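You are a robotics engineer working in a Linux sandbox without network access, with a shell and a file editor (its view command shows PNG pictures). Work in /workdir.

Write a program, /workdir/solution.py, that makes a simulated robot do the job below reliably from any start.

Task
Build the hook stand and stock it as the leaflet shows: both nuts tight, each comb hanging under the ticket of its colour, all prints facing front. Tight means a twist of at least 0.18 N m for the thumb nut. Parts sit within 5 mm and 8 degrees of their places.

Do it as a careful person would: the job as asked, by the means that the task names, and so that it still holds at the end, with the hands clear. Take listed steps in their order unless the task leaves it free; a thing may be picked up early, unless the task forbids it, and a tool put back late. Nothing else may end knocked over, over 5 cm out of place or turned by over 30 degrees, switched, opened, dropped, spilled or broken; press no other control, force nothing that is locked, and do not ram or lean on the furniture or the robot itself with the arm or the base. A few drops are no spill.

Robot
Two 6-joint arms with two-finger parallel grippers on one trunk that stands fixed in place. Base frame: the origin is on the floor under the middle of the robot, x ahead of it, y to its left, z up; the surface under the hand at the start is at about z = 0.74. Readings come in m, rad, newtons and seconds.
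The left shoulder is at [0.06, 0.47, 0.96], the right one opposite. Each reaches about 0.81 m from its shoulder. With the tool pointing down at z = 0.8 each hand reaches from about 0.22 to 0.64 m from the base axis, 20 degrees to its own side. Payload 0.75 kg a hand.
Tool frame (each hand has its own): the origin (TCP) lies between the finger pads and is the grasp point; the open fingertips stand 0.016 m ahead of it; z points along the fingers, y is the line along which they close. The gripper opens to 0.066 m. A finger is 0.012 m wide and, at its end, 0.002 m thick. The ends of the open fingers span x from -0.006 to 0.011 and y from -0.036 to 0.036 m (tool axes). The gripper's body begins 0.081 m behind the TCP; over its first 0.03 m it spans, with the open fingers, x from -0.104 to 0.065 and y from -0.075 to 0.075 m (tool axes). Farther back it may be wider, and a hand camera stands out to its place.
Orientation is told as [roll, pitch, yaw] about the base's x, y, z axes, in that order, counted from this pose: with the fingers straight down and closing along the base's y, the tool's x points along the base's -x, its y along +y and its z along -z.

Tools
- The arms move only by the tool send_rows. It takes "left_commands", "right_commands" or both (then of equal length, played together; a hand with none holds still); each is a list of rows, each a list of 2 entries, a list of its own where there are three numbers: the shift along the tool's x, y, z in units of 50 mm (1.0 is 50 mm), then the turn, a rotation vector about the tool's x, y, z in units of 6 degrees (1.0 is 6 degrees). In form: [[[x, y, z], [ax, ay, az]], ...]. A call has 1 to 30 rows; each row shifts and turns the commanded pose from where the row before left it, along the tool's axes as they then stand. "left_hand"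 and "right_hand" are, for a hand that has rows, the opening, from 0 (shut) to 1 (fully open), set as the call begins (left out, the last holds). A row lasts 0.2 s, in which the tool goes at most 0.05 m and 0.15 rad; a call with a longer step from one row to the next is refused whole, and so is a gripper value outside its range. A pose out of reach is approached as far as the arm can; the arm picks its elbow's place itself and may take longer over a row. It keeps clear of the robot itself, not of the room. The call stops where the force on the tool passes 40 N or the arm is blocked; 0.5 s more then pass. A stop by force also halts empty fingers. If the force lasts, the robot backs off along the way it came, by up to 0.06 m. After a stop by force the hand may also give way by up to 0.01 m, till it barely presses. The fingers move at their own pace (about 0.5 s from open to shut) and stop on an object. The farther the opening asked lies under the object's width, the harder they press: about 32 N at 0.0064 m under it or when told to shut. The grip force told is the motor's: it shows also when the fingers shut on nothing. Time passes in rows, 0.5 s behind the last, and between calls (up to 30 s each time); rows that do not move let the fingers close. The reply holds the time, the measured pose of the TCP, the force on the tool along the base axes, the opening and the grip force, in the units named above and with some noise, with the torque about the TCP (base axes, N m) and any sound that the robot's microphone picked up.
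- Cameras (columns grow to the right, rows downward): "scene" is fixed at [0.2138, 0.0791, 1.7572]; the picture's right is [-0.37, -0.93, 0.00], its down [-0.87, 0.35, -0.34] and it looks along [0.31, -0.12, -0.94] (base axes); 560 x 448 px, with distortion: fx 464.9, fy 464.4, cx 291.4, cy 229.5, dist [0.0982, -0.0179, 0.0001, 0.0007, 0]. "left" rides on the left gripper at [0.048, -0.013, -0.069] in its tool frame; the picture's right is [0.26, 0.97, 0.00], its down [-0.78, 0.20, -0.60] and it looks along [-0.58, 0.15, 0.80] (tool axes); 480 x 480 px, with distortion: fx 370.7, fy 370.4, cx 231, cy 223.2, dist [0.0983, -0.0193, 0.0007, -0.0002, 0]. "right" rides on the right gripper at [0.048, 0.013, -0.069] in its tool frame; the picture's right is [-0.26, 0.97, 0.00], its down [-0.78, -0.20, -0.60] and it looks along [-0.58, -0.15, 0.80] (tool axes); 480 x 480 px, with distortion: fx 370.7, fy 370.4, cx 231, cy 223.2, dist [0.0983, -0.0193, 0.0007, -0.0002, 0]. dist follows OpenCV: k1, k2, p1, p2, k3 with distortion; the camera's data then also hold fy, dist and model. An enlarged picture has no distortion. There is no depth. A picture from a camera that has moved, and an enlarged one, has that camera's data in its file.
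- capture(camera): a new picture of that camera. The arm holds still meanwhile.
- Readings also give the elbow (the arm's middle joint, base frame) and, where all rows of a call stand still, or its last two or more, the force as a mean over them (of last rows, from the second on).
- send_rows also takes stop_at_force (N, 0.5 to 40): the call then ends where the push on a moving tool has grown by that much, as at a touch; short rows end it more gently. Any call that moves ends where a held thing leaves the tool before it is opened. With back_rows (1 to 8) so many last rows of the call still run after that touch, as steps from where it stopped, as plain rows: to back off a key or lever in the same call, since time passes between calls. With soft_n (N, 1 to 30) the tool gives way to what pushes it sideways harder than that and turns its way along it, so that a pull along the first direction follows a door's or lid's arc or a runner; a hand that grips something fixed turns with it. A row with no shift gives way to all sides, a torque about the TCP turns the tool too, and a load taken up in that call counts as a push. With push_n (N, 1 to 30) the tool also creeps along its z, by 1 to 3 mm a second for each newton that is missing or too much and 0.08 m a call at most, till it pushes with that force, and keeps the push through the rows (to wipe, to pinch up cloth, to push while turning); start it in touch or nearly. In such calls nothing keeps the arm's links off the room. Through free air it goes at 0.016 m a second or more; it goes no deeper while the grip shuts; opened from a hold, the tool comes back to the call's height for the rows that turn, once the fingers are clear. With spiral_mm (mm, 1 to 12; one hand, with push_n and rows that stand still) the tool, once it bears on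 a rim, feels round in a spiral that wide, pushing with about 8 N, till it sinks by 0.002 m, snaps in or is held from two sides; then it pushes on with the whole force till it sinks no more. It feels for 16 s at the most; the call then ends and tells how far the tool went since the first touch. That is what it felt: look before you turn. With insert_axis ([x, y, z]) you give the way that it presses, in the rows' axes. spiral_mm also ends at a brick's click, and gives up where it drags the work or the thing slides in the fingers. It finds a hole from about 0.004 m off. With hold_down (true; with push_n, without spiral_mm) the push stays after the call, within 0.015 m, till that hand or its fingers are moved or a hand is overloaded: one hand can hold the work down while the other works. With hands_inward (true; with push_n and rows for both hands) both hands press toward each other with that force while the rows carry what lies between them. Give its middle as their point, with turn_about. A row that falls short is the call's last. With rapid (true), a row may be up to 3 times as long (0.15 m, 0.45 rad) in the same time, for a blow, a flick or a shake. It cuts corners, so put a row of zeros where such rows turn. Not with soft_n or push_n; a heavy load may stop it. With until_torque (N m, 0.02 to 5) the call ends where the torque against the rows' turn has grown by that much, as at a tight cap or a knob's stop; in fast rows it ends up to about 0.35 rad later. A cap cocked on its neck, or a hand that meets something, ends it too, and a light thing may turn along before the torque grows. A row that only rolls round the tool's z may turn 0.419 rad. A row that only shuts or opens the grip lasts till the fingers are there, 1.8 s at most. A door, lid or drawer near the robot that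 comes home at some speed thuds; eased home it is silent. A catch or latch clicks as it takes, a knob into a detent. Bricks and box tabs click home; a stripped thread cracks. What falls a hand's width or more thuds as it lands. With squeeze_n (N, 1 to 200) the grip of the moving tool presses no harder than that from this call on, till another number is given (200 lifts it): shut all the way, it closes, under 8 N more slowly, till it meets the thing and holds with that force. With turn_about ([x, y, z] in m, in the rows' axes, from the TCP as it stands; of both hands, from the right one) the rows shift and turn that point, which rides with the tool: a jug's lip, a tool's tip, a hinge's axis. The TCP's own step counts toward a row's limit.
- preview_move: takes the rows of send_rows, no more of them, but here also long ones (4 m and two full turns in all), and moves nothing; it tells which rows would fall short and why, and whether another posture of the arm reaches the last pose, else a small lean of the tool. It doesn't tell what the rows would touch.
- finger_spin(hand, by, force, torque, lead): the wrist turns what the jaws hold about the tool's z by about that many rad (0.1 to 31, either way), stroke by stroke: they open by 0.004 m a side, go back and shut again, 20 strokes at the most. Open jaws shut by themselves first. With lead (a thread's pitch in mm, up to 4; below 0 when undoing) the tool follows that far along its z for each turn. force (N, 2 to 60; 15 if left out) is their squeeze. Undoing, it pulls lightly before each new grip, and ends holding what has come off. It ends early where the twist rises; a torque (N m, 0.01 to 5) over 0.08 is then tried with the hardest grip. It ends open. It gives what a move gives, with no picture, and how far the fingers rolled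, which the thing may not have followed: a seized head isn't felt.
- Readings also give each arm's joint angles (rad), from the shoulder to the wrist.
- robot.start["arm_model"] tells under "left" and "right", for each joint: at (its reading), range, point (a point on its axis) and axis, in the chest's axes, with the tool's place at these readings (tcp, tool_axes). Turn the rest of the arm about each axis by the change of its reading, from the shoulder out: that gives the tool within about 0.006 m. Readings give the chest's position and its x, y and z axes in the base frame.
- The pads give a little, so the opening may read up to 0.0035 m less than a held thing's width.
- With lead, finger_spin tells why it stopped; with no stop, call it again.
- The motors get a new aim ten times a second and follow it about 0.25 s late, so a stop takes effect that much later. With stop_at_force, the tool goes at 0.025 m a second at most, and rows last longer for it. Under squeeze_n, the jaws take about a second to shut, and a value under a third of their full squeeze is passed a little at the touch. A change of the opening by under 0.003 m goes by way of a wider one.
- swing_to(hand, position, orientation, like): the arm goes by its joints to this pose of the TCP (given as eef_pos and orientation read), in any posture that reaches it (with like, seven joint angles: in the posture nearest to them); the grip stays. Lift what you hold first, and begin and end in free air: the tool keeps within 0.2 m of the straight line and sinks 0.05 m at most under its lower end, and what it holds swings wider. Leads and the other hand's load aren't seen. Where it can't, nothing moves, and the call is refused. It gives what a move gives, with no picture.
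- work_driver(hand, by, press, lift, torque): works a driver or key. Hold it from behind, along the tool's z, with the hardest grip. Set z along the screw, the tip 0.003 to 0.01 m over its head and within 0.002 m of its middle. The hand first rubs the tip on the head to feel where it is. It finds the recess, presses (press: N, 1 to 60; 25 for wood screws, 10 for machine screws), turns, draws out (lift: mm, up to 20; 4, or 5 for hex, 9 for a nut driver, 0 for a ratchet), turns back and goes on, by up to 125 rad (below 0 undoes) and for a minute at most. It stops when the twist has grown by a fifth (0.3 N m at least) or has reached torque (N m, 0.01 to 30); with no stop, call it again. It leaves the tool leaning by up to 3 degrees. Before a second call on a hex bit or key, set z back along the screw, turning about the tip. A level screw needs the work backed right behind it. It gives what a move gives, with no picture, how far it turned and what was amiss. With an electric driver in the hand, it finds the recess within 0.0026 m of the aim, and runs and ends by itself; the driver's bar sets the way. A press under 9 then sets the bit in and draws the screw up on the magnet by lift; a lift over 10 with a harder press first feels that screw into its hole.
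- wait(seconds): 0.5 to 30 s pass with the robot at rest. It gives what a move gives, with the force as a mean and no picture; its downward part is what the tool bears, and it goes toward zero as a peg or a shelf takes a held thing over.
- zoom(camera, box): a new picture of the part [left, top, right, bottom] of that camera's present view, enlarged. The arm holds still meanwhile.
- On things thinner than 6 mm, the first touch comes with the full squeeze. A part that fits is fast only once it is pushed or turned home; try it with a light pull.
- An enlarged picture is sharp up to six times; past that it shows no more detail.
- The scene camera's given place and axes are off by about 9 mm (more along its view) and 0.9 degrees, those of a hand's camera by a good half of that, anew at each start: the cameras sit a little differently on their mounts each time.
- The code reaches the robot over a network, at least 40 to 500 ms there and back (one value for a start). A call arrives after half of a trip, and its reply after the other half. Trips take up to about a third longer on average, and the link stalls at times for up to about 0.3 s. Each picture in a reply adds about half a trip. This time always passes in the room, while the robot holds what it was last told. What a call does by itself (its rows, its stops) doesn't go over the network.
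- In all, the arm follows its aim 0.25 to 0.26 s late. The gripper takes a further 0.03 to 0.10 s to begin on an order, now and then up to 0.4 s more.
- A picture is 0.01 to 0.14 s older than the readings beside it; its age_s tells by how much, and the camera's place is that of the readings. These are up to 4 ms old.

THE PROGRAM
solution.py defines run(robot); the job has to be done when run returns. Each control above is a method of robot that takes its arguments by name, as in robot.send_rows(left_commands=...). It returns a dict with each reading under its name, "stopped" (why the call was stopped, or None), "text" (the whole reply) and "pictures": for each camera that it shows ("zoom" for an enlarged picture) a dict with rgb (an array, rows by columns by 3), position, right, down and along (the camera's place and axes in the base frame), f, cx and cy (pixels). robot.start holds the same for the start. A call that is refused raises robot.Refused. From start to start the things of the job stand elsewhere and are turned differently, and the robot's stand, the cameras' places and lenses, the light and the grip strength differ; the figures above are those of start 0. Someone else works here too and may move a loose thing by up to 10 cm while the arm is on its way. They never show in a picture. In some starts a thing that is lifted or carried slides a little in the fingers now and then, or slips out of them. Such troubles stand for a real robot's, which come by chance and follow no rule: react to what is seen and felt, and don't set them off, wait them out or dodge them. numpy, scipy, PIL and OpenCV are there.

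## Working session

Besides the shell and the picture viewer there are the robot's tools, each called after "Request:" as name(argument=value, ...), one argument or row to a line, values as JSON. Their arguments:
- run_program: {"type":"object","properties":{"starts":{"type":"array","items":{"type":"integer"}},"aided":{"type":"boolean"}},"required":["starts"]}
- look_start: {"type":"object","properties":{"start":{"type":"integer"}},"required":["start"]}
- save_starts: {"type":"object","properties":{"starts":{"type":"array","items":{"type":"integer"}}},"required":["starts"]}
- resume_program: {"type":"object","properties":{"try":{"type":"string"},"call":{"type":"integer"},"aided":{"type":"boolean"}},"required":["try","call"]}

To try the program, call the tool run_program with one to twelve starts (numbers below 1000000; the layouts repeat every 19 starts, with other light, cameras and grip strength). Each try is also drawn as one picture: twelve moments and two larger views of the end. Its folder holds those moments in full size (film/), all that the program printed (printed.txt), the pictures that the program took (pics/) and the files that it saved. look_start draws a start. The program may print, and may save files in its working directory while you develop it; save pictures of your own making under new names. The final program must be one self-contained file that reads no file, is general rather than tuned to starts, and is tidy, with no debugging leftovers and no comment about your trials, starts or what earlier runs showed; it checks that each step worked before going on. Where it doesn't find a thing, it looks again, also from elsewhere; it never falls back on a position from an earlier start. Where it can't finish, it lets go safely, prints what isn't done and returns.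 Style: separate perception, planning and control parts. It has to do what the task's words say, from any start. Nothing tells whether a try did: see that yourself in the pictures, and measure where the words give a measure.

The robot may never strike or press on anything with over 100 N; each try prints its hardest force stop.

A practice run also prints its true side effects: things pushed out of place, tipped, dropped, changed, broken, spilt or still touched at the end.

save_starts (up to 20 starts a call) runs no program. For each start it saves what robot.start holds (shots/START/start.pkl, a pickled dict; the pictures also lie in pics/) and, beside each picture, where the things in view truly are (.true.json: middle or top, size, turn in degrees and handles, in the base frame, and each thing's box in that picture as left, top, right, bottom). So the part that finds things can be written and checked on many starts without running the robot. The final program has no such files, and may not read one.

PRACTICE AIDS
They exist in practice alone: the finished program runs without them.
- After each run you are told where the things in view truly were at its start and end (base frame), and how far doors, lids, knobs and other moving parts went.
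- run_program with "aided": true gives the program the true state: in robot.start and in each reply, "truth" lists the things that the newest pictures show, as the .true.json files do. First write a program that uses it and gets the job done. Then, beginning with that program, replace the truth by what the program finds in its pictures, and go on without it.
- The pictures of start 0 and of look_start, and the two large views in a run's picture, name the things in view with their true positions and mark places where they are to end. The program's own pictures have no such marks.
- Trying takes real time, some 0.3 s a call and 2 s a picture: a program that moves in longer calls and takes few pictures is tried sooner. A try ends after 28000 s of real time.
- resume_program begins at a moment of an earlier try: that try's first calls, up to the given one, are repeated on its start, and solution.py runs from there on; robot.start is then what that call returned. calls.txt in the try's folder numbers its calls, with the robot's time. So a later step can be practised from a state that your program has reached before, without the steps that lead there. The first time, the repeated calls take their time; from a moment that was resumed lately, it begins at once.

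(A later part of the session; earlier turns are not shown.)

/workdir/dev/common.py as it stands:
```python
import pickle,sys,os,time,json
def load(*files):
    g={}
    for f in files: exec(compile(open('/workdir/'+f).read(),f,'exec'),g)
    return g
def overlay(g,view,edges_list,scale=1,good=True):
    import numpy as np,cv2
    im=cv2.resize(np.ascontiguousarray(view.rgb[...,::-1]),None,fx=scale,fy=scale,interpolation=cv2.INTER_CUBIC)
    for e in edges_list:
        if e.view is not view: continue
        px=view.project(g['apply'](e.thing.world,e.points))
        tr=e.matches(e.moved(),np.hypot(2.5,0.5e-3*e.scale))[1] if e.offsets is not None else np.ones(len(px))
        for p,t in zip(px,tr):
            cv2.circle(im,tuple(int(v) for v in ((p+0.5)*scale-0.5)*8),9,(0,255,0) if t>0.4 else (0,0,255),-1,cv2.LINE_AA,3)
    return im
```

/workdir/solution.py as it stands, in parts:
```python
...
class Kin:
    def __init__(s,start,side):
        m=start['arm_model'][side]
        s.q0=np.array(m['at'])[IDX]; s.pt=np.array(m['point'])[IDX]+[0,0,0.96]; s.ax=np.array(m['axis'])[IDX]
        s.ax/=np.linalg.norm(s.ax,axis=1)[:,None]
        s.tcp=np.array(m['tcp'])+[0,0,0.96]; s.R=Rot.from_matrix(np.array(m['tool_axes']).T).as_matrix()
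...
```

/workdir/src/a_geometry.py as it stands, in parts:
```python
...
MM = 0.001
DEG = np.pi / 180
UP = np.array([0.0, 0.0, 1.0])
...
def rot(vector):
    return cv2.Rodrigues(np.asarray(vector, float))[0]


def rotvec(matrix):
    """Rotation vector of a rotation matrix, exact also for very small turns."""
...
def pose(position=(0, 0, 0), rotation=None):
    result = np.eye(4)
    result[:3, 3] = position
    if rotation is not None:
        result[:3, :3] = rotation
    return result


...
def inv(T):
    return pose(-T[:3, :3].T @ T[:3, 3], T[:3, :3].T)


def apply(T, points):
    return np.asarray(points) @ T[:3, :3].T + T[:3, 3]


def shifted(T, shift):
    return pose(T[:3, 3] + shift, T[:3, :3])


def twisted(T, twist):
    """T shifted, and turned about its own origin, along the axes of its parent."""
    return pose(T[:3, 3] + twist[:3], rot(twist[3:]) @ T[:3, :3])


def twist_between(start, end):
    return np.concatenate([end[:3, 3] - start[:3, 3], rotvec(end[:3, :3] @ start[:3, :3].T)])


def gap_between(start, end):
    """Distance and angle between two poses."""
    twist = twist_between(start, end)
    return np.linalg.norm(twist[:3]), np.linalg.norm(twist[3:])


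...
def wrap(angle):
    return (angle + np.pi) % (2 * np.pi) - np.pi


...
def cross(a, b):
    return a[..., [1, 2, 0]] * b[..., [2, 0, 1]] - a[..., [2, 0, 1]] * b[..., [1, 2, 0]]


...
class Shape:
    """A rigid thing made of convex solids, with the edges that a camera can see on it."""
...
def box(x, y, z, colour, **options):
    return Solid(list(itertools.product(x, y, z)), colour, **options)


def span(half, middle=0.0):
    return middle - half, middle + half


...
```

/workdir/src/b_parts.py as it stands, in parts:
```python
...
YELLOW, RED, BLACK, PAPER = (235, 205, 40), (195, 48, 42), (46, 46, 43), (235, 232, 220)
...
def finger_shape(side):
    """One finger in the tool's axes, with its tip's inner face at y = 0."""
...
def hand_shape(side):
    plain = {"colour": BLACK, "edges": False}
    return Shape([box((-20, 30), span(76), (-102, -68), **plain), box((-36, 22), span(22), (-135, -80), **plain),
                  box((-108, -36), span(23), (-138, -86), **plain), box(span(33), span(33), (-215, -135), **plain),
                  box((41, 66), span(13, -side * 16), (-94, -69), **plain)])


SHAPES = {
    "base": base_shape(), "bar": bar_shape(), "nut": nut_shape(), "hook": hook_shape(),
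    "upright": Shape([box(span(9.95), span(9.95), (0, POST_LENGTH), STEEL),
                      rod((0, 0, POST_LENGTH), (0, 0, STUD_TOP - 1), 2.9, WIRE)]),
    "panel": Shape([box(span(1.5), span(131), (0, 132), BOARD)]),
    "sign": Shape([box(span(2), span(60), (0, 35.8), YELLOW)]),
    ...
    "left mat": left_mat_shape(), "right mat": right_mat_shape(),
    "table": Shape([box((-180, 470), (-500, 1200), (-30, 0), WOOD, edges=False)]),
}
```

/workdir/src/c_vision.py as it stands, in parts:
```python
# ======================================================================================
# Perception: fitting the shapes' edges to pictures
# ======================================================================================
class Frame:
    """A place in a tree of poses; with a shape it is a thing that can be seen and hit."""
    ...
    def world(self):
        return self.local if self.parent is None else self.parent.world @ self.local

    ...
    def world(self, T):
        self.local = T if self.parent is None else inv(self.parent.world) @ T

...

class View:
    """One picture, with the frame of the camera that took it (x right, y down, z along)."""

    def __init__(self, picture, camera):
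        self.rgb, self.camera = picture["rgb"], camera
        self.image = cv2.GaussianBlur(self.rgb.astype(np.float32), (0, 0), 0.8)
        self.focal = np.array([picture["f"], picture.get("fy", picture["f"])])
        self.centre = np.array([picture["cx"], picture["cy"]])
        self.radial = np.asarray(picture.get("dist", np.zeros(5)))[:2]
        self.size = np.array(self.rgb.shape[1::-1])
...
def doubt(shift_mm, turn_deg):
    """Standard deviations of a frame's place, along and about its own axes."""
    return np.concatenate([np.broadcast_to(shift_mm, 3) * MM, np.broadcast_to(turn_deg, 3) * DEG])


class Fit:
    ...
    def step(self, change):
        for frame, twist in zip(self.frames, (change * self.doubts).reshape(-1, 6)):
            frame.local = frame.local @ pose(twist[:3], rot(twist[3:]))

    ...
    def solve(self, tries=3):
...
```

View /workdir/pics/a.png

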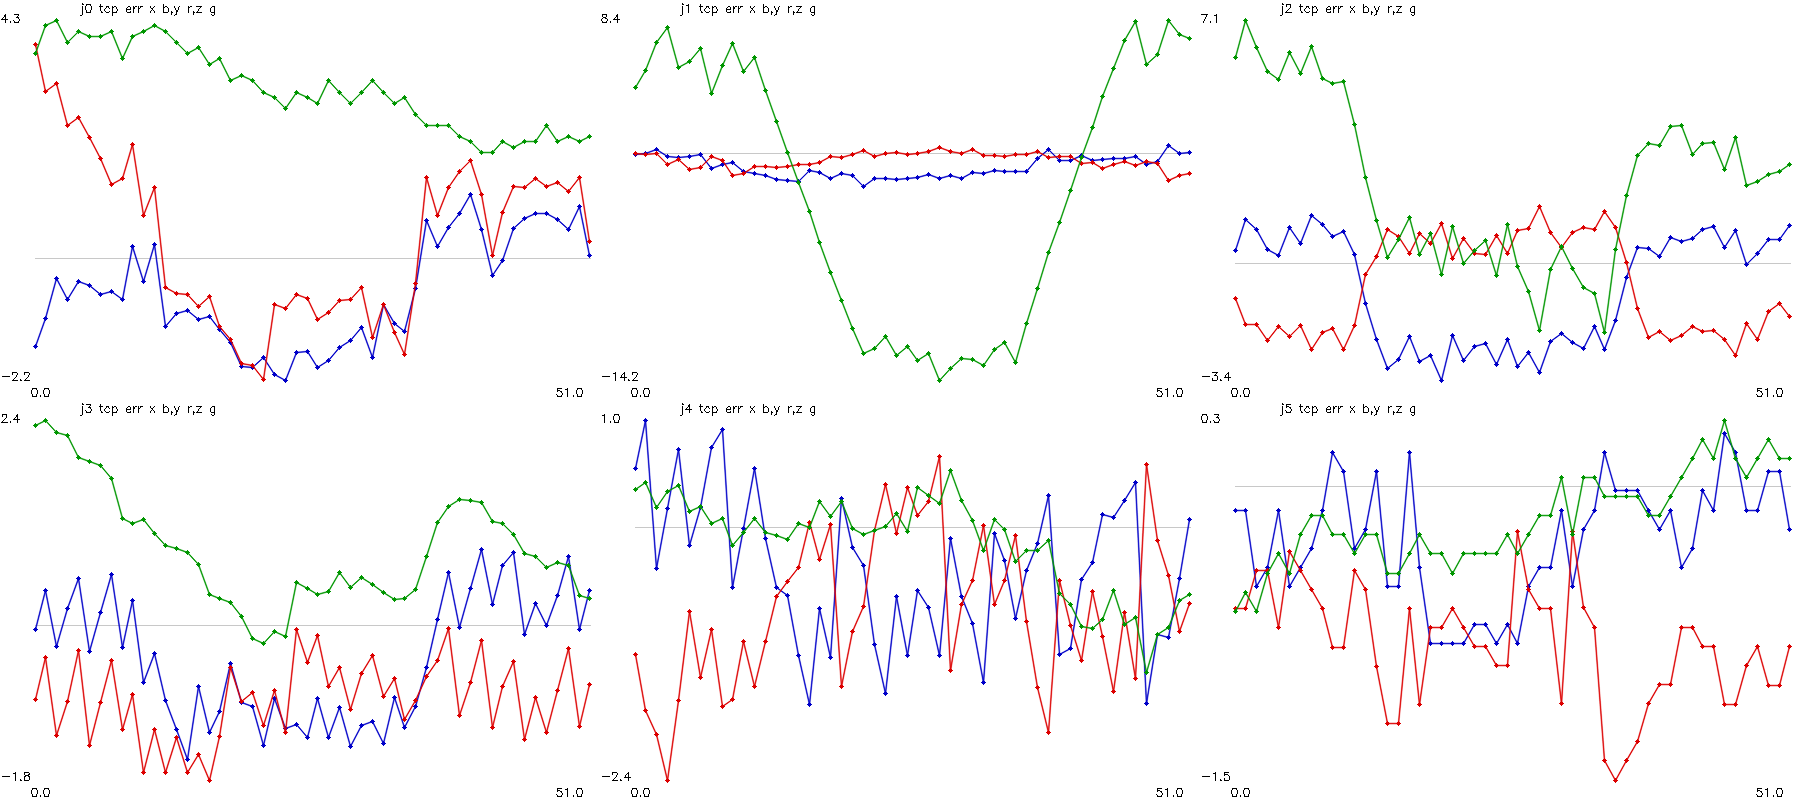

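```bash
cd /workdir; cat > src/d_arm.py <<'E'


# ======================================================================================
# Control: the arms
# ======================================================================================

class Trouble(Exception):
    """A step did not work; the message tells how."""


def about_y(angle):
    cosine, sine = np.cos(angle), np.sin(angle)
    return np.array([[cosine, 0, sine], [0, 1, 0], [-sine, 0, cosine]])


def about_z(angle):
    cosine, sine = np.cos(angle), np.sin(angle)
    return np.array([[cosine, -sine, 0], [sine, cosine, 0], [0, 0, 1]])


class Links:
    """Kinematics of an arm with waist, shoulder, elbow and a wrist whose three axes meet."""

    def __init__(self, model, chest):
        self.used = [i for i, (low, high) in enumerate(model["range"]) if high > low]
        points, axes, angles = (np.array(model[key])[self.used] for key in ("point", "axis", "at"))
        self.signs = np.where([True, False, False, True, False, True], np.sign(axes[0, 2]), 1.0)
        self.limits = np.array(model["range"])[self.used]
        self.shoulder = points[1] + chest
        upper = points[2] - points[1]
        self.upper, self.fore = np.linalg.norm(upper), np.linalg.norm(points[4] - points[2])
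        self.hand = np.linalg.norm(model["tcp"] - points[4])
        self.crook = np.arctan2(upper @ about_z(angles[0] * self.signs[0])[:, 0], upper[2]) - angles[1]

    def chain(self, joints):
        """Poses of the upper arm, the forearm and the tool."""
        waist = about_z(joints[0])
        upper, fore = waist @ about_y(joints[1] + self.crook), waist @ about_y(joints[1] + joints[2])
        tool = fore @ about_z(joints[3]) @ about_y(joints[4]) @ about_z(joints[5])
        elbow = self.shoulder + upper[:, 2] * self.upper
        tcp = elbow + fore[:, 2] * self.fore + tool[:, 2] * self.hand
        return pose(self.shoulder, upper), pose(elbow, fore), pose(tcp, tool)

    def tool(self, joints):
        return self.chain(joints)[2]

    def jacobian(self, joints):
        upper, fore, tool = self.chain(joints)
        axes = np.array([UP, upper[:3, 1], fore[:3, 1], fore[:3, 2], fore[:3, :3] @ about_z(joints[3])[:, 1], tool[:3, 2]])
        levers = [tool[:3, 3] - self.shoulder] * 2 + [tool[:3, 3] - fore[:3, 3]] + [tool[:3, 2] * self.hand] * 3
        return np.hstack([cross(axes, np.array(levers)), axes]).T

    def joints_for(self, T):
        """The posture with the elbow up and the wrist bent down; the arm is straight if the pose is too far."""
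        wrist = T[:3, 3] - T[:3, 2] * self.hand - self.shoulder
        cosine = (wrist @ wrist - self.upper ** 2 - self.fore ** 2) / (2 * self.upper * self.fore)
        waist, bend = np.arctan2(wrist[1], wrist[0]), np.arccos(min(max(cosine, -1.0), 1.0))
        lean = (np.arctan2(np.hypot(*wrist[:2]), wrist[2])
                - np.arctan2(self.fore * np.sin(bend), self.upper + self.fore * np.cos(bend)))
        rest = (about_z(waist) @ about_y(lean + bend)).T @ T[:3, :3]
        return np.array([waist, lean - self.crook, bend + self.crook, np.arctan2(rest[1, 2], rest[0, 2]),
                         np.arccos(min(max(rest[2, 2], -1.0), 1.0)), np.arctan2(rest[2, 1], -rest[2, 0])])

    def strain(self, joints):
        """0 for an easy posture, 1 where the arm is as stretched or a joint as far turned as may be used."""
        margins = np.minimum(joints - self.limits[:, 0], self.limits[:, 1] - joints)
        return max(0.0, (1.0 - joints[2] + self.crook) / 0.6, (0.6 - joints[4]) / 0.35, (0.4 - margins.min()) / 0.3,
                   (abs(joints[3]) - 1.3) / 0.8)


class Calibration:
    """Where the tool truly is for a reading: joint offsets, sag and the arm's place, learnt from pictures."""
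    NOISE = doubt(0.8, 0.15)

    def __init__(self, links):
        self.links = links
        self.values = np.zeros(19)
        self.covariance = np.diag(np.concatenate([[0.025] * 6, [0.02] * 4, doubt((12, 12, 3), (0.3, 0.3, 0.7)),
                                                  [0.4 * DEG] * 3]) ** 2)
        self.last, self.rest = np.full(6, 9.0), np.zeros(6)

    def loads(self, joints):
        """What the offsets and the weight of the outer arm add to each joint, for each of their values."""
        drop = self.links.jacobian(joints)[2]
        return np.hstack([np.eye(6), np.diag(-drop / [1, 0.5, 0.3, 0.2, 0.2, 1])[:, 1:5]])

    def offsets(self, joints):
        nearness = np.exp(-np.sum((joints - self.last) ** 2) / 0.3)
        return self.loads(joints) @ self.values[:10] + self.rest * nearness

    def mounts(self):
        shoulder = pose(self.links.shoulder)
        return twisted(shoulder, self.values[10:16]) @ inv(shoulder), pose(rotation=rot(self.values[16:]))

    def chain(self, joints):
        (root, tip), (upper, fore, tool) = self.mounts(), self.links.chain(joints + self.offsets(joints))
        return root @ upper, root @ fore, root @ tool @ tip

    def tool(self, joints):
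        return self.chain(joints)[2]

    def joints_for(self, T):
        root, tip = self.mounts()
        joints = true = self.links.joints_for(inv(root) @ T @ inv(tip))
        for _ in range(2):
            joints = true - self.offsets(joints)
        return joints

    def effects(self, joints):
        T, root = self.tool(joints), np.eye(6)
        root[:3, 3:] = cross(np.eye(3), T[:3, 3] - self.links.shoulder).T
        return np.hstack([self.links.jacobian(joints) @ self.loads(joints), root, np.eye(6)[:, 3:] @ T[:3, :3]])

    def uncertainty(self, joints):
        """The doubt of the tool's place at a posture."""
        effects = np.kron(np.eye(2), self.tool(joints)[:3, :3].T) @ self.effects(joints)
        return np.sqrt(np.diag(effects @ self.covariance @ effects.T) + 2 * self.NOISE ** 2)

    def learn(self, joints, seen, trusted):
        """Takes in the tool's place as seen; only a well seen place in a new posture teaches the whole model."""
        self.rest = np.zeros(6)
        if trusted and np.abs(joints - self.last).max() > 0.08:
            effects = self.effects(joints)
            gain = self.covariance @ effects.T @ np.linalg.inv(
                effects @ self.covariance @ effects.T + np.diag(self.NOISE ** 2))
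            self.values += gain @ twist_between(self.tool(joints), seen)
            self.covariance -= gain @ effects @ self.covariance
        self.last = joints.copy()
        root, tip = self.mounts()
        self.rest = wrap(self.links.joints_for(inv(root) @ seen @ inv(tip)) - joints - self.offsets(joints))


class Arm:
    """One arm with its gripper and camera. Its frames tell where they truly are."""
    SLACK = np.array([2.5, 15, 5, 2.5, 2.5, 2.5]) * 1e-3
    FULL_WIDTH = 0.066
    STILL = [[0.0, 0.0, 0.0], [0.0, 0.0, 0.0]]

    def __init__(self, robot, side):
        self.robot, self.side = robot, side
        self.links = Links(robot.start["arm_model"][side], np.array(robot.start["chest position"]))
        self.calibration = Calibration(self.links)
        self.hand = Frame(f"{side} hand", np.eye(4), None, hand_shape(1 if side == "left" else -1))
        self.fingers = [Frame(f"{side} finger", np.eye(4), self.hand, finger_shape(sign)) for sign in (1, -1)]
        self.limbs = [Frame(f"{side} {name}", np.eye(4), None, SHAPES[name]) for name in ("upper arm", "forearm")]
        self.held = self.joints = self.width = self.reply = None
        self.read(robot.start)
        self.command = self.joints.copy()
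        mount = inv(self.links.tool(self.joints)) @ camera_pose(robot.start["pictures"][side])
        self.camera = Frame(f"{side} camera", mount, self.hand)

    @property
    def body(self):
        return self.limbs + [self.hand] + self.fingers

    def read(self, reply):
        """Takes the joint angles from a reply, made finer by the tool's pose that it tells."""
        roll, pitch, yaw = reply[f"{self.side}_orientation"]
        told = pose(reply[f"{self.side}_eef_pos"], about_z(yaw) @ about_y(pitch) @ rot([roll, 0, 0]) @ about_y(np.pi))
        joints = np.array(reply[f"{self.side}_joint angles"])[self.links.used] * self.links.signs
        weights = np.repeat([8.0, 1.0], 3)
        jacobian = self.links.jacobian(joints) * weights[:, None]
        error = twist_between(self.links.tool(joints), told) * weights
        self.joints = joints + np.linalg.solve(jacobian.T @ jacobian + 0.02 * np.eye(6), jacobian.T @ error)
        self.width, self.reply = reply[f"{self.side}_width"], reply
        self.place_frames()

    def place_frames(self):
        self.limbs[0].local, self.limbs[1].local, self.hand.local = self.calibration.chain(self.joints)
        for finger, sign in zip(self.fingers, (1, -1)):
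            finger.local = pose((0, sign * self.width / 2, 0))

    def rows_to(self, aim, pace):
        """Rows that take the motors' command straight to these joint angles."""
        poses = [self.links.tool(joints) for joints in np.linspace(self.command, aim, 5)]
        shift, turn = np.max([gap_between(a, b) for a, b in zip(poses, poses[1:])], 0) * 4
        count = int(max(shift / 0.044, turn / 0.135) / pace) + 1
        poses = [self.links.tool(joints) for joints in np.linspace(self.command, aim, count + 1)]
        self.command = np.array(aim)
        steps = [inv(a) @ b for a, b in zip(poses, poses[1:])]
        return [[(step[:3, 3] / 0.05).tolist(), (rotvec(step[:3, :3]) / (6 * DEG)).tolist()] for step in steps]

    def send(self, rows, width=None, **options):
        if width is not None:
            options[f"{self.side}_hand"] = float(np.clip(width / self.FULL_WIDTH, 0, 1))
        for first in range(0, len(rows), 30):
            self.read(self.robot.send_rows(**{f"{self.side}_commands": rows[first:first + 30]}, **options))
            if self.reply["stopped"]:
                self.command = self.joints.copy()
                raise Trouble(f"the {self.side} arm was stopped: {self.reply['stopped']}")

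    def follow(self, path, pace=1.0, width=None, free=True):
        """Goes through postures, leading each joint by the slack of its friction."""
        rows, last, lead = [], self.joints, np.clip(self.command - self.joints, -self.SLACK, self.SLACK)
        for joints in path:
            new_lead = np.where(np.abs(joints - last) > 4e-4, np.sign(joints - last) * self.SLACK, lead)
            if np.abs(new_lead - lead).max() > 0.008 and np.abs(joints - last).max() > 0.008:
                rows += self.rows_to(last + new_lead, 1.0)
            last, lead = joints, new_lead
            rows += self.rows_to(joints + lead, pace)
        before = self.joints
        self.send(rows + [self.STILL] * (len(rows) > 4), width)
        if free:
            driven = (self.joints - before) * np.sign(lead) > 0.003
            self.command = self.joints + np.where(driven, lead, np.clip(self.command - self.joints, -self.SLACK, self.SLACK))

    def line(self, *poses):
        """Postures along straight lines from the hand's place through these poses."""
        path, last = [], self.hand.world
        for T in poses:
            twist = twist_between(last, T)
            count = int(max(np.linalg.norm(twist[:3]) / 0.02, np.linalg.norm(twist[3:]) / 0.1)) + 1
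            path += [self.calibration.joints_for(twisted(last, twist * k / count)) for k in range(1, count + 1)]
            last = T
        return path

    def settle(self, T, point=(0, 0, 0), within=(0.5, 0.5, 1.0), turn=0.5, tries=8):
        """Brings the hand to a pose till a point of it is within so many millimetres along the base axes."""
        for _ in range(tries):
            now = self.hand.world
            miss = apply(T, point) - apply(now, point)
            turned = gap_between(now, T)[1] > turn * DEG
            if not turned and np.linalg.norm(miss / within) < MM:
                return True
            if turned:
                self.follow([self.calibration.joints_for(T)])
                continue
            jacobian = self.links.jacobian(self.joints)[:, :3]
            jacobian = (jacobian[:3] + cross(jacobian[3:].T, now[:3, :3] @ point).T) / np.reshape(within, (3, 1))
            change = np.linalg.solve(jacobian.T @ jacobian + 0.01 * np.eye(3), jacobian.T @ (miss / within))
            self.follow([self.joints + np.concatenate([change, np.zeros(3)])])
        return False
E
python3 - <<'E'
import re
p='/workdir/src/c_vision.py'; s=open(p).read()
s=s.replace('''class View:
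''','''def camera_pose(picture):
    left, _, right = np.linalg.svd(np.array([picture["right"], picture["down"], picture["along"]]).T)
    return pose(picture["position"], left @ right)


class View:
''')
open(p,'w').write(s)
p='/workdir/src/b_parts.py'; s=open(p).read()
s=s.replace('''    "table": Shape(''','''    "upper arm": Shape([box((-85, 30), span(35), (-30, 335), BLACK, edges=False)]),
    "forearm": Shape([box(span(30), span(38), (-30, 330), BLACK, edges=False)]),
    "table": Shape(''')
open(p,'w').write(s)
E
cat > exp/e5.py <<'E'
import pickle,time
def run(robot):
    np.set_printoptions(precision=2,suppress=True,linewidth=200)
    t0=time.time(); print('start',t0)
    L=Arm(robot,'left'); R=Arm(robot,'right'); log=[]
    def P(x,y,z,tilt=0,az=0,roll=0): return pose((x,y,z),about_z(az*DEG)@about_y(np.pi-tilt*DEG)@about_z(roll*DEG))
    for A,s in((L,1),(R,-1)): A.follow([A.calibration.joints_for(P(.25,s*.42,1.05))])
    rng=np.random.default_rng(1)
    for A,s in((L,1),(R,-1)):
        send=A.send; n=[0]
        def counted(*a,send=send,n=n,A=A,**k):
            n[0]+=1; q=A.joints; send(*a,**k); log.append((A.side,q,A.command.copy(),A.joints,A.reply))
        A.send=counted
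        for T in (P(.40,s*.15,.98),P(.40,-s*.1,.98,40,-s*90,s*90),P(.5,s*.3,1.0,15,0,90)):
            A.follow([A.calibration.joints_for(T)]); print(A.side,'strain',A.links.strain(A.joints),twist_between(T,A.hand.world)*1e3)
            for k in range(5):
                T2=twisted(T,np.r_[rng.normal(0,1.5,3)*MM,rng.normal(0,.4,3)*DEG]); n[0]=0; pt=np.array([0,0,.03])
                ok=A.settle(T2,pt); print('  ',ok,n[0],(apply(A.hand.world,pt)-apply(T2,pt))*1e3,end=' ')
                if k>=3:
                    T3=shifted(A.hand.world,[0,0,-.008]); A.follow(A.line(T3),0.15); print('down',(apply(A.hand.world,pt)-apply(T3,pt))*1e3,end='')
                print()
        if s==1: A.follow([A.calibration.joints_for(P(.25,s*.42,1.05))])
    R.follow([R.calibration.joints_for(P(.25,-.42,1.05))])
    b=[t for t in robot.start['truth'] if t['name']=='hook stand base'][0]; x,y=b['centre'][:2]; az=np.degrees(np.arctan2(y+.1-.47,x-.06))
    L.follow([L.calibration.joints_for(P(x,y+.1,.92,30,az))],width=0); L.follow(L.line(P(x,y+.1,.80,30,az)))
    for k in range(16):
        T=P(x,y+.1,.80-.004*k,30,az); L.send(L.rows_to(L.calibration.joints_for(T),1)+[L.STILL]*2); print(k,twist_between(T,L.hand.world)*1e3,L.reply['left_ft_force'])
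        if L.hand.world[2,3]-T[2,3]>.028: break
    L.follow(L.line(P(x,y+.1,.92,30,az)))
    pickle.dump(log,open('log.pkl','wb')); print('end',time.time(),time.time()-t0,L.reply['time_s'])
E
cat src/a_geometry.py src/b_parts.py src/c_vision.py src/d_arm.py exp/e5.py > solution.py; cat > /tmp/t.py <<'E'
import sys; sys.path.insert(0,'dev')
from common import *
g=load('solution.py'); globals().update(g)
class R: start=pickle.load(open('shots/3/start.pkl','rb'))
for s in('left','right'):
    A=Arm(R,s); print(A.joints,R.start[s+'_joint angles'],A.hand.world[:3,3],R.start[s+'_eef_pos'],A.links.joints_for(A.hand.world)-A.joints,A.links.crook,A.camera.local[:3,3],A.calibration.uncertainty(A.joints))
    J=A.links.jacobian(A.joints); print(np.abs(J-np.array([twist_between(A.links.tool(A.joints),A.links.tool(A.joints+1e-6*e))*1e6 for e in np.eye(6)]).T).max())
E
python3 /tmp/t.py
```

```text
[-1.09048975e+00  5.17375071e-01  9.02246723e-01  1.12675821e-03
  1.73503937e+00 -1.08825640e+00] [1.091, 0.518, 0.0, 0.901, 0.0, 1.737, 1.087] [0.28860331 0.03199496 1.03680459] [0.2886, 0.032, 1.0368] [ 0.00000000e+00 -2.22044605e-16  0.00000000e+00 -1.47451495e-17
  4.44089210e-16  0.00000000e+00] 0.19609161257095897 [ 0.04792903 -0.01304924 -0.06971586] [0.01801623 0.01531226 0.01876913 0.04796241 0.03372744 0.03844856]
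2.190774941318585e-07
[ 4.65417138e-01  4.78143231e-03  1.48956033e+00 -1.37553927e-03
  1.66022605e+00  4.63278980e-01] [0.466, 0.005, 0.0, 1.489, -0.002, 1.66, 0.464] [ 0.37970024 -0.30969851  1.08300048] [0.3797, -0.3097, 1.083] [ 0.00000000e+00  5.11743425e-17  2.22044605e-16  3.03576608e-18
 -2.22044605e-16 -5.55111512e-17] 0.19596808441312175 [ 0.04814386  0.01230278 -0.06976259] [0.01501403 0.01607668 0.01447458 0.03285829 0.04680312 0.03829583]
1.5980541656634983e-07
```

Request:
run_program(
  starts=[1,8,13],
  aided=true,
)

```text
start 1: the program ran to its end; ended at 236 s after 221 calls; force stops 0; side effects: none; picture: runs/008_start1/film.png
truly, at the start (base frame, m): hook stand base middle [0.464, -0.115, 0.762], turned -89.0 degrees; upright middle [0.555, 0.145, 0.829], turned -90.0 degrees; upright middle [0.555, 0.205, 0.829], turned -90.0 degrees; dotted back panel middle [0.42, 0.28, 0.812], turned 0.0 degrees; hook bar middle [0.358, -0.092, 0.751], turned 92.0 degrees; display hook middle [0.334, -0.333, 0.779], turned -90.0 degrees; green comb middle [0.547, -0.435, 0.801], turned -90.0 degrees; green ticket middle [0.365, 0.14, 0.766], turned -90.0 degrees; display hook middle [0.334, -0.385, 0.779], turned -90.0 degrees; pink comb middle [0.467, -0.355, 0.801], turned -90.0 degrees; pink ticket middle [0.445, 0.14, 0.766], turned -90.0 degrees; display hook middle [0.334, -0.437, 0.779], turned -90.0 degrees; orange comb middle [0.547, -0.355, 0.801], turned -90.0 degrees; orange ticket middle [0.365, 0.21, 0.766], turned -90.0 degrees; display hook middle [0.334, -0.489, 0.779], turned -90.0 degrees; purple comb middle [0.467, -0.435, 0.801], turned -90.0 degrees
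truly, at the end (base frame, m): hook stand base middle [0.464, -0.115, 0.762], turned -89.0 degrees; upright middle [0.555, 0.145, 0.829], turned -90.0 degrees; upright middle [0.555, 0.205, 0.829], turned -90.0 degrees; dotted back panel middle [0.42, 0.28, 0.812], turned 0.0 degrees; hook bar middle [0.358, -0.092, 0.751], turned 92.0 degrees; display hook middle [0.334, -0.333, 0.779], turned -90.0 degrees; green comb middle [0.547, -0.435, 0.801], turned -90.0 degrees; green ticket middle [0.365, 0.14, 0.766], turned -90.0 degrees; display hook middle [0.334, -0.385, 0.779], turned -90.0 degrees; pink comb middle [0.467, -0.355, 0.801], turned -90.0 degrees; pink ticket middle [0.445, 0.14, 0.766], turned -90.0 degrees; display hook middle [0.334, -0.437, 0.779], turned -90.0 degrees; orange comb middle [0.547, -0.355, 0.801], turned -90.0 degrees; orange ticket middle [0.365, 0.21, 0.766], turned -90.0 degrees; display hook middle [0.334, -0.489, 0.779], turned -90.0 degrees; purple comb middle [0.467, -0.435, 0.801], turned -90.0 degrees
1  13.92  9.9  -5.1 ]
   False 8 [ 0.42 -0.32 -0.49] 
   False 8 [-0.95 -0.28 -1.04] 
   True 5 [ 0.25 -0.11 -0.38] 
   False 8 [ 0.73 -0.33  3.39] down [ 1.05 -1.05  0.8 ]
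   True 3 [-0.01  0.22 -0.64] down [ 1.18 -0.87  3.9 ]
left strain 0.7601357122028706 [ 0.3   1.1  -4.1  16.1  -1.98  5.61]
   True 3 [-0.26 -0.24 -0.63] 
   True 7 [-0.   -0.35  0.56] 
   True 2 [-0.25 -0.38  0.06] 
   True 7 [ 0.23 -0.31  0.4 ] down [ 0.83 -0.67  5.44]
   True 5 [ 0.1   0.41 -0.5 ] down [ 0.85 -0.06  5.06]
left strain 0.0 [ -1.     0.    -0.5  -29.94   3.8   -5.22]
   True 4 [-0.09  0.11  0.27] 
   True 3 [-0.16 -0.24  0.47] 
   True 3 [-0.16 -0.03 -0.27] 
   False 8 [-0.21 -0.53 -0.91] down [ 1.06 -0.98  2.07]
   False 8 [-0.19  0.2  -0.63] down [0.34 0.26 2.74]
right strain 0.0 [ -4.7   -1.9  -10.9  -16.01  19.07   3.21]
   True 7 [ 0.35 -0.13  0.34] 
   True 5 [0.29 0.14 0.34] 
   True 4 [-0.41 -0.19 -0.03] 
   True 2 [-0.33 -0.1   0.23] down [2.25 1.25 1.3 ]
   True 4 [-0.4  -0.02  0.57] down [1.56 1.36 1.6 ]
right strain 0.7466198188644371 [ 0.7  -0.69 -3.6  -5.26 -3.97  0.36]
   False 8 [0.51 0.15 1.23] 
   False 8 [-0.22  0.19  0.93] 
   False 8 [-0.36 -0.36 -3.05] 
   False 8 [ 0.44  0.06 -0.46] down [1.03 0.73 2.02]
   False 8 [0.44 1.13 1.72] down [-0.12 -0.76 -1.94]
right strain 0.0 [-0.    2.1   1.6  28.06  5.85  4.97]
   True 7 [ 0.44 -0.13 -0.26] 
   False 8 [0.81 0.89 0.42] 
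   False 8 [ 0.12 -0.31 -0.08] 
   True 5 [-0.27  0.34  0.05] down [-0.04  0.89  5.01]
   False 8 [-0.46 -0.27 -0.36] down [ 1.86 -0.96  1.52]
0 [-0.3  -0.2  -3.    0.56  0.32 -3.64] [9.1, -9.1, 0.0]
1 [ 0.2  -0.6   1.2  -1.57 -3.39 -2.85] [2.9, -3.5, 0.4]
2 [ 1.2  -1.2   5.9  -7.99 -6.63  2.21] [1.1, 1.4, 1.5]
3 [  1.8   -1.6   10.   -11.7   -9.88   1.34] [1.0, -0.2, 2.2]
4 [  2.11  -2.01  11.6  -14.81 -12.28   3.18] [0.9, 0.6, 4.1]
5 [ 1.3  -1.2   8.8  -8.06 -6.62  3.17] [-5.2, 6.8, 4.4]
6 [ 1.6  -1.2   8.6  -9.42 -7.9   3.28] [-4.4, 6.3, 4.2]
7 [ 1.5  -1.4   9.7  -9.49 -7.92  3.25] [-4.9, 5.9, 3.5]
8 [ 1.5  -1.31  9.2  -9.42 -7.87  3.26] [-5.1, 7.7, 3.5]
9 [ 1.1  -1.1   8.6  -7.94 -6.59  3.23] [-5.0, 6.9, 4.2]
10 [  2.    -2.1   12.6  -13.36 -11.12   3.23] [-5.8, 8.0, 6.9]
11 [  2.7   -2.61  16.5  -17.83 -14.9    3.26] [-10.3, 11.8, 9.1]
12 [  3.8   -4.2   20.5  -24.17 -20.03   4.12] [-7.8, 9.1, 11.2]
13 [  4.61  -5.21  24.5  -29.36 -24.47   3.21] [-11.2, 13.7, 15.2]
14 [  5.51  -6.2   28.3  -34.84 -28.93   4.1 ] [-10.4, 12.5, 18.1]
end 1797875685.416377 107.96156597137451 236.2

start 8: the program ran to its end; ended at 269 s after 224 calls; force stops 0; side effects: none; picture: runs/008_start8/film.png
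truly, at the start (base frame, m): hook stand base middle [0.543, 0.086, 0.762], turned -89.0 degrees; upright middle [0.605, 0.345, 0.829], turned -90.0 degrees; upright middle [0.605, 0.405, 0.829], turned -90.0 degrees; dotted back panel middle [0.47, 0.48, 0.812], turned 0.0 degrees; hook bar middle [0.396, 0.1, 0.751], turned -91.0 degrees; display hook middle [0.384, -0.133, 0.779], turned -90.0 degrees; green comb middle [0.597, -0.235, 0.801], turned -90.0 degrees; green ticket middle [0.415, 0.34, 0.766], turned -90.0 degrees; display hook middle [0.384, -0.185, 0.779], turned -90.0 degrees; pink comb middle [0.517, -0.155, 0.801], turned -90.0 degrees; pink ticket middle [0.495, 0.34, 0.766], turned -90.0 degrees; display hook middle [0.384, -0.237, 0.779], turned -90.0 degrees; orange comb middle [0.597, -0.155, 0.801], turned -90.0 degrees; orange ticket middle [0.415, 0.41, 0.766], turned -90.0 degrees; display hook middle [0.384, -0.289, 0.779], turned -90.0 degrees; purple comb middle [0.517, -0.235, 0.801], turned -90.0 degrees
truly, at the end (base frame, m): hook stand base middle [0.543, 0.086, 0.762], turned -89.0 degrees; upright middle [0.605, 0.345, 0.829], turned -90.0 degrees; upright middle [0.605, 0.405, 0.829], turned -90.0 degrees; dotted back panel middle [0.47, 0.48, 0.812], turned 0.0 degrees; hook bar middle [0.396, 0.1, 0.751], turned -91.0 degrees; display hook middle [0.384, -0.133, 0.779], turned -90.0 degrees; green comb middle [0.597, -0.235, 0.801], turned -90.0 degrees; green ticket middle [0.415, 0.34, 0.766], turned -90.0 degrees; display hook middle [0.384, -0.185, 0.779], turned -90.0 degrees; pink comb middle [0.517, -0.155, 0.801], turned -90.0 degrees; pink ticket middle [0.495, 0.34, 0.766], turned -90.0 degrees; display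 hook middle [0.384, -0.237, 0.779], turned -90.0 degrees; orange comb middle [0.597, -0.155, 0.801], turned -90.0 degrees; orange ticket middle [0.415, 0.41, 0.766], turned -90.0 degrees; display hook middle [0.384, -0.289, 0.779], turned -90.0 degrees; purple comb middle [0.517, -0.235, 0.801], turned -90.0 degrees
 0.38 0.02] 
   True 5 [ 0.28 -0.05 -0.21] down [ 0.37 -1.38  0.1 ]
   False 8 [ 0.25 -0.82 -0.34] down [-0.55 -0.36  0.6 ]
left strain 0.7895726314755838 [ 1.08  0.72 -3.01 10.81  3.81 -1.51]
   True 7 [-0.15 -0.06  0.01] 
   False 8 [ 0.24 -0.63  0.84] 
   False 8 [1.69 0.66 2.02] 
   False 8 [ 0.16 -0.55  4.32] down [ 0.63 -0.51  8.3 ]
   False 8 [-0.36  0.69 -1.14] down [ 0.72 -0.76  5.14]
left strain 0.0 [ -0.9    1.2   -0.8  -27.96  -2.19  -0.19]
   True 3 [-0.19 -0.11 -0.03] 
   True 5 [-0.21 -0.28 -0.26] 
   True 5 [ 0.06 -0.02  0.06] 
   True 5 [ 0.23 -0.17 -0.07] down [-0.44  0.71 -0.28]
   False 8 [-0.29  0.35  0.52] down [ 1.24 -0.94  3.14]
right strain 0.0 [ -2.4   -1.9   -9.8  -16.04  16.02   4.16]
   False 8 [ 0.46 -0.03  1.05] 
   True 7 [-0.12 -0.02  0.04] 
   True 7 [ 0.17 -0.1   0.07] 
   True 4 [ 0.23 -0.   -0.07] down [0.96 1.1  0.4 ]
   True 5 [ 0.2  -0.33 -0.23] down [ 1.2  -0.34  0.3 ]
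right strain 0.7713596711007051 [-0.6   0.8  -4.   -7.11  3.01  1.66]
   False 8 [-0.27  0.18 -0.49] 
   False 8 [0.17 0.56 3.86] 
   False 8 [-0.2   0.45  1.14] 
   False 8 [ 0.3   0.91 -3.95] down [ 0.45 -0.55  2.26]
   True 4 [ 0.02  0.13 -0.16] down [ 1.41  1.19 -1.52]
right strain 0.0 [-1.2  -1.1  -1.7  17.1  17.72 -7.03]
   True 7 [-0.11  0.08  0.24] 
   True 2 [ 0.3   0.25 -0.38] 
   False 8 [1.27 0.65 1.76] 
   True 3 [-0.25 -0.39  0.02] down [1.04 1.54 3.34]
   True 2 [-0.23  0.03  0.05] down [ 2.27 -0.2   1.94]
0 [ 1.1  -2.    0.1  -4.74 -1.18 -2.52] [5.4, -4.8, 0.5]
1 [ 2.2  -1.9   4.4  -7.65 -7.57 -3.08] [4.3, -2.8, 1.9]
2 [  3.1   -2.49   8.9  -11.4  -13.49  -2.31] [0.0, -0.5, 4.1]
3 [  3.4   -2.09   9.2  -11.26 -13.6   -2.17] [1.5, -1.7, 4.8]
4 [  3.1   -2.09   9.3  -11.27 -13.58  -2.19] [1.0, -1.6, 4.8]
5 [  2.91  -2.09   8.2  -11.51 -13.44  -1.39] [0.4, -1.8, 3.9]
6 [  3.1   -1.79   9.5  -11.4  -13.52  -1.28] [0.7, -1.9, 3.9]
7 [  2.9   -1.79   9.7  -11.44 -13.5   -1.33] [0.6, 0.1, 4.7]
8 [  2.1   -1.3    8.1  -10.46 -10.47  -0.71] [-2.2, 1.5, 4.5]
9 [ 1.71 -1.39  7.6  -9.13 -9.04 -0.53] [-3.2, 2.8, 5.3]
10 [  2.1   -1.5    9.9  -10.63 -11.56  -2.38] [-8.5, 6.0, 7.7]
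11 [  3.6   -2.29  13.8  -14.02 -17.78  -1.38] [-9.6, 5.1, 10.8]
12 [  5.3   -3.2   17.6  -20.98 -28.63  -1.66] [-10.9, 6.1, 15.0]
13 [  6.5   -4.    21.6  -24.33 -34.82  -2.47] [-13.0, 7.9, 18.2]
14 [  8.7   -5.29  25.7  -27.02 -40.3   -2.25] [-13.5, 7.9, 20.2]
15 [ 10.4   -6.3   29.5  -32.02 -47.8   -2.54] [-12.7, 7.4, 22.0]
end 1797875698.034126 120.1790976524353 268.8

start 13: the program ran to its end; ended at 266 s after 207 calls; force stops 0; side effects: none; picture: runs/008_start13/film.png
truly, at the start (base frame, m): hook stand base middle [0.568, 0.047, 0.762], turned -93.0 degrees; upright middle [0.605, 0.295, 0.829], turned -90.0 degrees; upright middle [0.605, 0.355, 0.829], turned -90.0 degrees; dotted back panel middle [0.47, 0.43, 0.812], turned 0.0 degrees; hook bar middle [0.408, 0.056, 0.751], turned -98.0 degrees; display hook middle [0.384, -0.183, 0.779], turned -90.0 degrees; green comb middle [0.597, -0.285, 0.801], turned -90.0 degrees; green ticket middle [0.415, 0.29, 0.766], turned -90.0 degrees; display hook middle [0.384, -0.235, 0.779], turned -90.0 degrees; pink comb middle [0.517, -0.205, 0.801], turned -90.0 degrees; pink ticket middle [0.495, 0.29, 0.766], turned -90.0 degrees; display hook middle [0.384, -0.287, 0.779], turned -90.0 degrees; orange comb middle [0.597, -0.205, 0.801], turned -90.0 degrees; orange ticket middle [0.415, 0.36, 0.766], turned -90.0 degrees; display hook middle [0.384, -0.339, 0.779], turned -90.0 degrees; purple comb middle [0.517, -0.285, 0.801], turned -90.0 degrees
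truly, at the end (base frame, m): hook stand base middle [0.568, 0.047, 0.762], turned -93.0 degrees; upright middle [0.605, 0.295, 0.829], turned -90.0 degrees; upright middle [0.605, 0.355, 0.829], turned -90.0 degrees; dotted back panel middle [0.47, 0.43, 0.812], turned 0.0 degrees; hook bar middle [0.408, 0.056, 0.751], turned -98.0 degrees; display hook middle [0.384, -0.183, 0.779], turned -90.0 degrees; green comb middle [0.597, -0.285, 0.801], turned -90.0 degrees; green ticket middle [0.415, 0.29, 0.766], turned -90.0 degrees; display hook middle [0.384, -0.235, 0.779], turned -90.0 degrees; pink comb middle [0.517, -0.205, 0.801], turned -90.0 degrees; pink ticket middle [0.495, 0.29, 0.766], turned -90.0 degrees; display hook middle [0.384, -0.287, 0.779], turned -90.0 degrees; orange comb middle [0.597, -0.205, 0.801], turned -90.0 degrees; orange ticket middle [0.415, 0.36, 0.766], turned -90.0 degrees; display hook middle [0.384, -0.339, 0.779], turned -90.0 degrees; purple comb middle [0.517, -0.285, 0.801], turned -90.0 degrees
.12  0.48 -0.89] 
   False 8 [-0.55 -0.38 -0.34] 
   True 5 [ 0.2  -0.13 -0.18] 
   False 8 [ 0.07  0.74 -0.91] down [-1.34 -0.14  0.7 ]
   True 2 [-0.18 -0.38 -0.44] down [ 0.19 -1.47  3.3 ]
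left strain 0.7672891167288695 [ 1.2   1.7  -1.3  11.1  -2.99  0.4 ]
   True 2 [ 0.2   0.28 -0.35] 
   False 8 [ 0.92 -0.09 -6.68] 
   False 8 [ 0.98  1.27 -2.78] 
   False 8 [ 0.16  0.61 -2.82] down [ 0.43 -0.22  2.92]
   True 2 [-0.1  -0.22 -0.54] down [-0.17  0.06  2.54]
left strain 0.0 [ -0.1    0.4   -6.9  -17.05  11.83  -1.33]
   False 8 [ 0.05  0.56 -1.35] 
   True 3 [ 0.04 -0.08 -0.63] 
   True 4 [-0.2   0.18 -0.16] 
   True 5 [ 0.16 -0.15 -0.56] down [-0.6  -0.11  0.4 ]
   True 2 [0.13 0.18 0.05] down [1.24 0.69 2.14]
right strain 0.0 [  0.1   -0.7   -6.3  -16.01   6.96   5.07]
   False 8 [-0.71 -1.01  0.25] 
   True 3 [-0.02  0.21 -0.16] 
   False 8 [-0.45  0.28 -0.53] 
   True 4 [-0.23 -0.24  0.03] down [1.57 1.21 4.4 ]
   True 6 [ 0.04 -0.16  0.17] down [ 0.84  0.08 -0.2 ]
right strain 0.7341077916397165 [-0.8  -1.2  -3.8  -9.07 -1.98 -0.37]
   True 2 [ 0.44 -0.16 -0.25] 
   False 8 [0.2  0.57 3.91] 
   True 7 [-0.15  0.25  0.54] 
   False 8 [-0.41  0.36 -2.67] down [-0.36  0.04 -0.16]
   True 2 [-0.1  -0.35 -0.04] down [ 0.13 -0.3   3.42]
right strain 0.0 [-0.9  -0.3  -7.5  18.04  8.81 -5.07]
   True 6 [ 0.04 -0.04  0.28] 
   True 3 [-0.22 -0.06 -0.59] 
   True 5 [-0.11  0.25 -0.76] 
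   True 7 [ 0.03 -0.12  0.65] down [-0.2   0.14  0.44]
   False 8 [0.12 1.06 0.97] down [0.61 0.4  0.75]
0 [ 0.8  -0.8   0.5   1.81 -0.44 -1.64] [7.8, -4.8, 0.1]
1 [ 1.31 -1.2   4.7  -1.48 -5.28  0.21] [1.4, -0.7, 1.7]
2 [  2.6   -1.9    9.    -5.3  -11.3    0.23] [-0.5, 0.9, 3.8]
3 [  3.    -2.1   10.1   -6.88 -13.77   0.24] [0.5, 0.2, 4.0]
4 [  3.3   -1.8   10.9   -7.88 -15.55   0.35] [3.9, -1.6, 4.3]
5 [  2.7   -2.    10.8   -6.85 -13.86   0.29] [2.8, -1.3, 4.2]
6 [  2.3   -1.5    9.4   -5.21 -11.37   0.32] [-1.8, 0.5, 4.9]
7 [  2.2   -1.2    8.5   -5.14 -11.33   0.36] [-3.2, 1.0, 4.6]
8 [ 1.8  -0.8   7.1  -3.02 -8.04  0.37] [-5.3, 4.4, 3.6]
9 [  2.01  -1.11   8.9   -5.   -11.32  -0.53] [-3.8, 3.7, 7.0]
10 [  2.8   -1.5   13.    -7.81 -15.52   0.36] [-8.4, 6.1, 8.5]
11 [  4.3   -2.6   16.8  -11.63 -21.45   0.34] [-11.9, 7.7, 12.6]
12 [  5.4   -3.1   20.8  -14.32 -25.74   0.38] [-13.8, 9.7, 15.8]
13 [  6.9   -4.4   24.6  -18.12 -31.57   0.31] [-15.2, 8.4, 17.5]
14 [  8.3   -5.1   28.8  -21.89 -37.55   0.35] [-14.9, 8.2, 19.8]
end 1797875693.1446683 115.65976119041443 265.9
```

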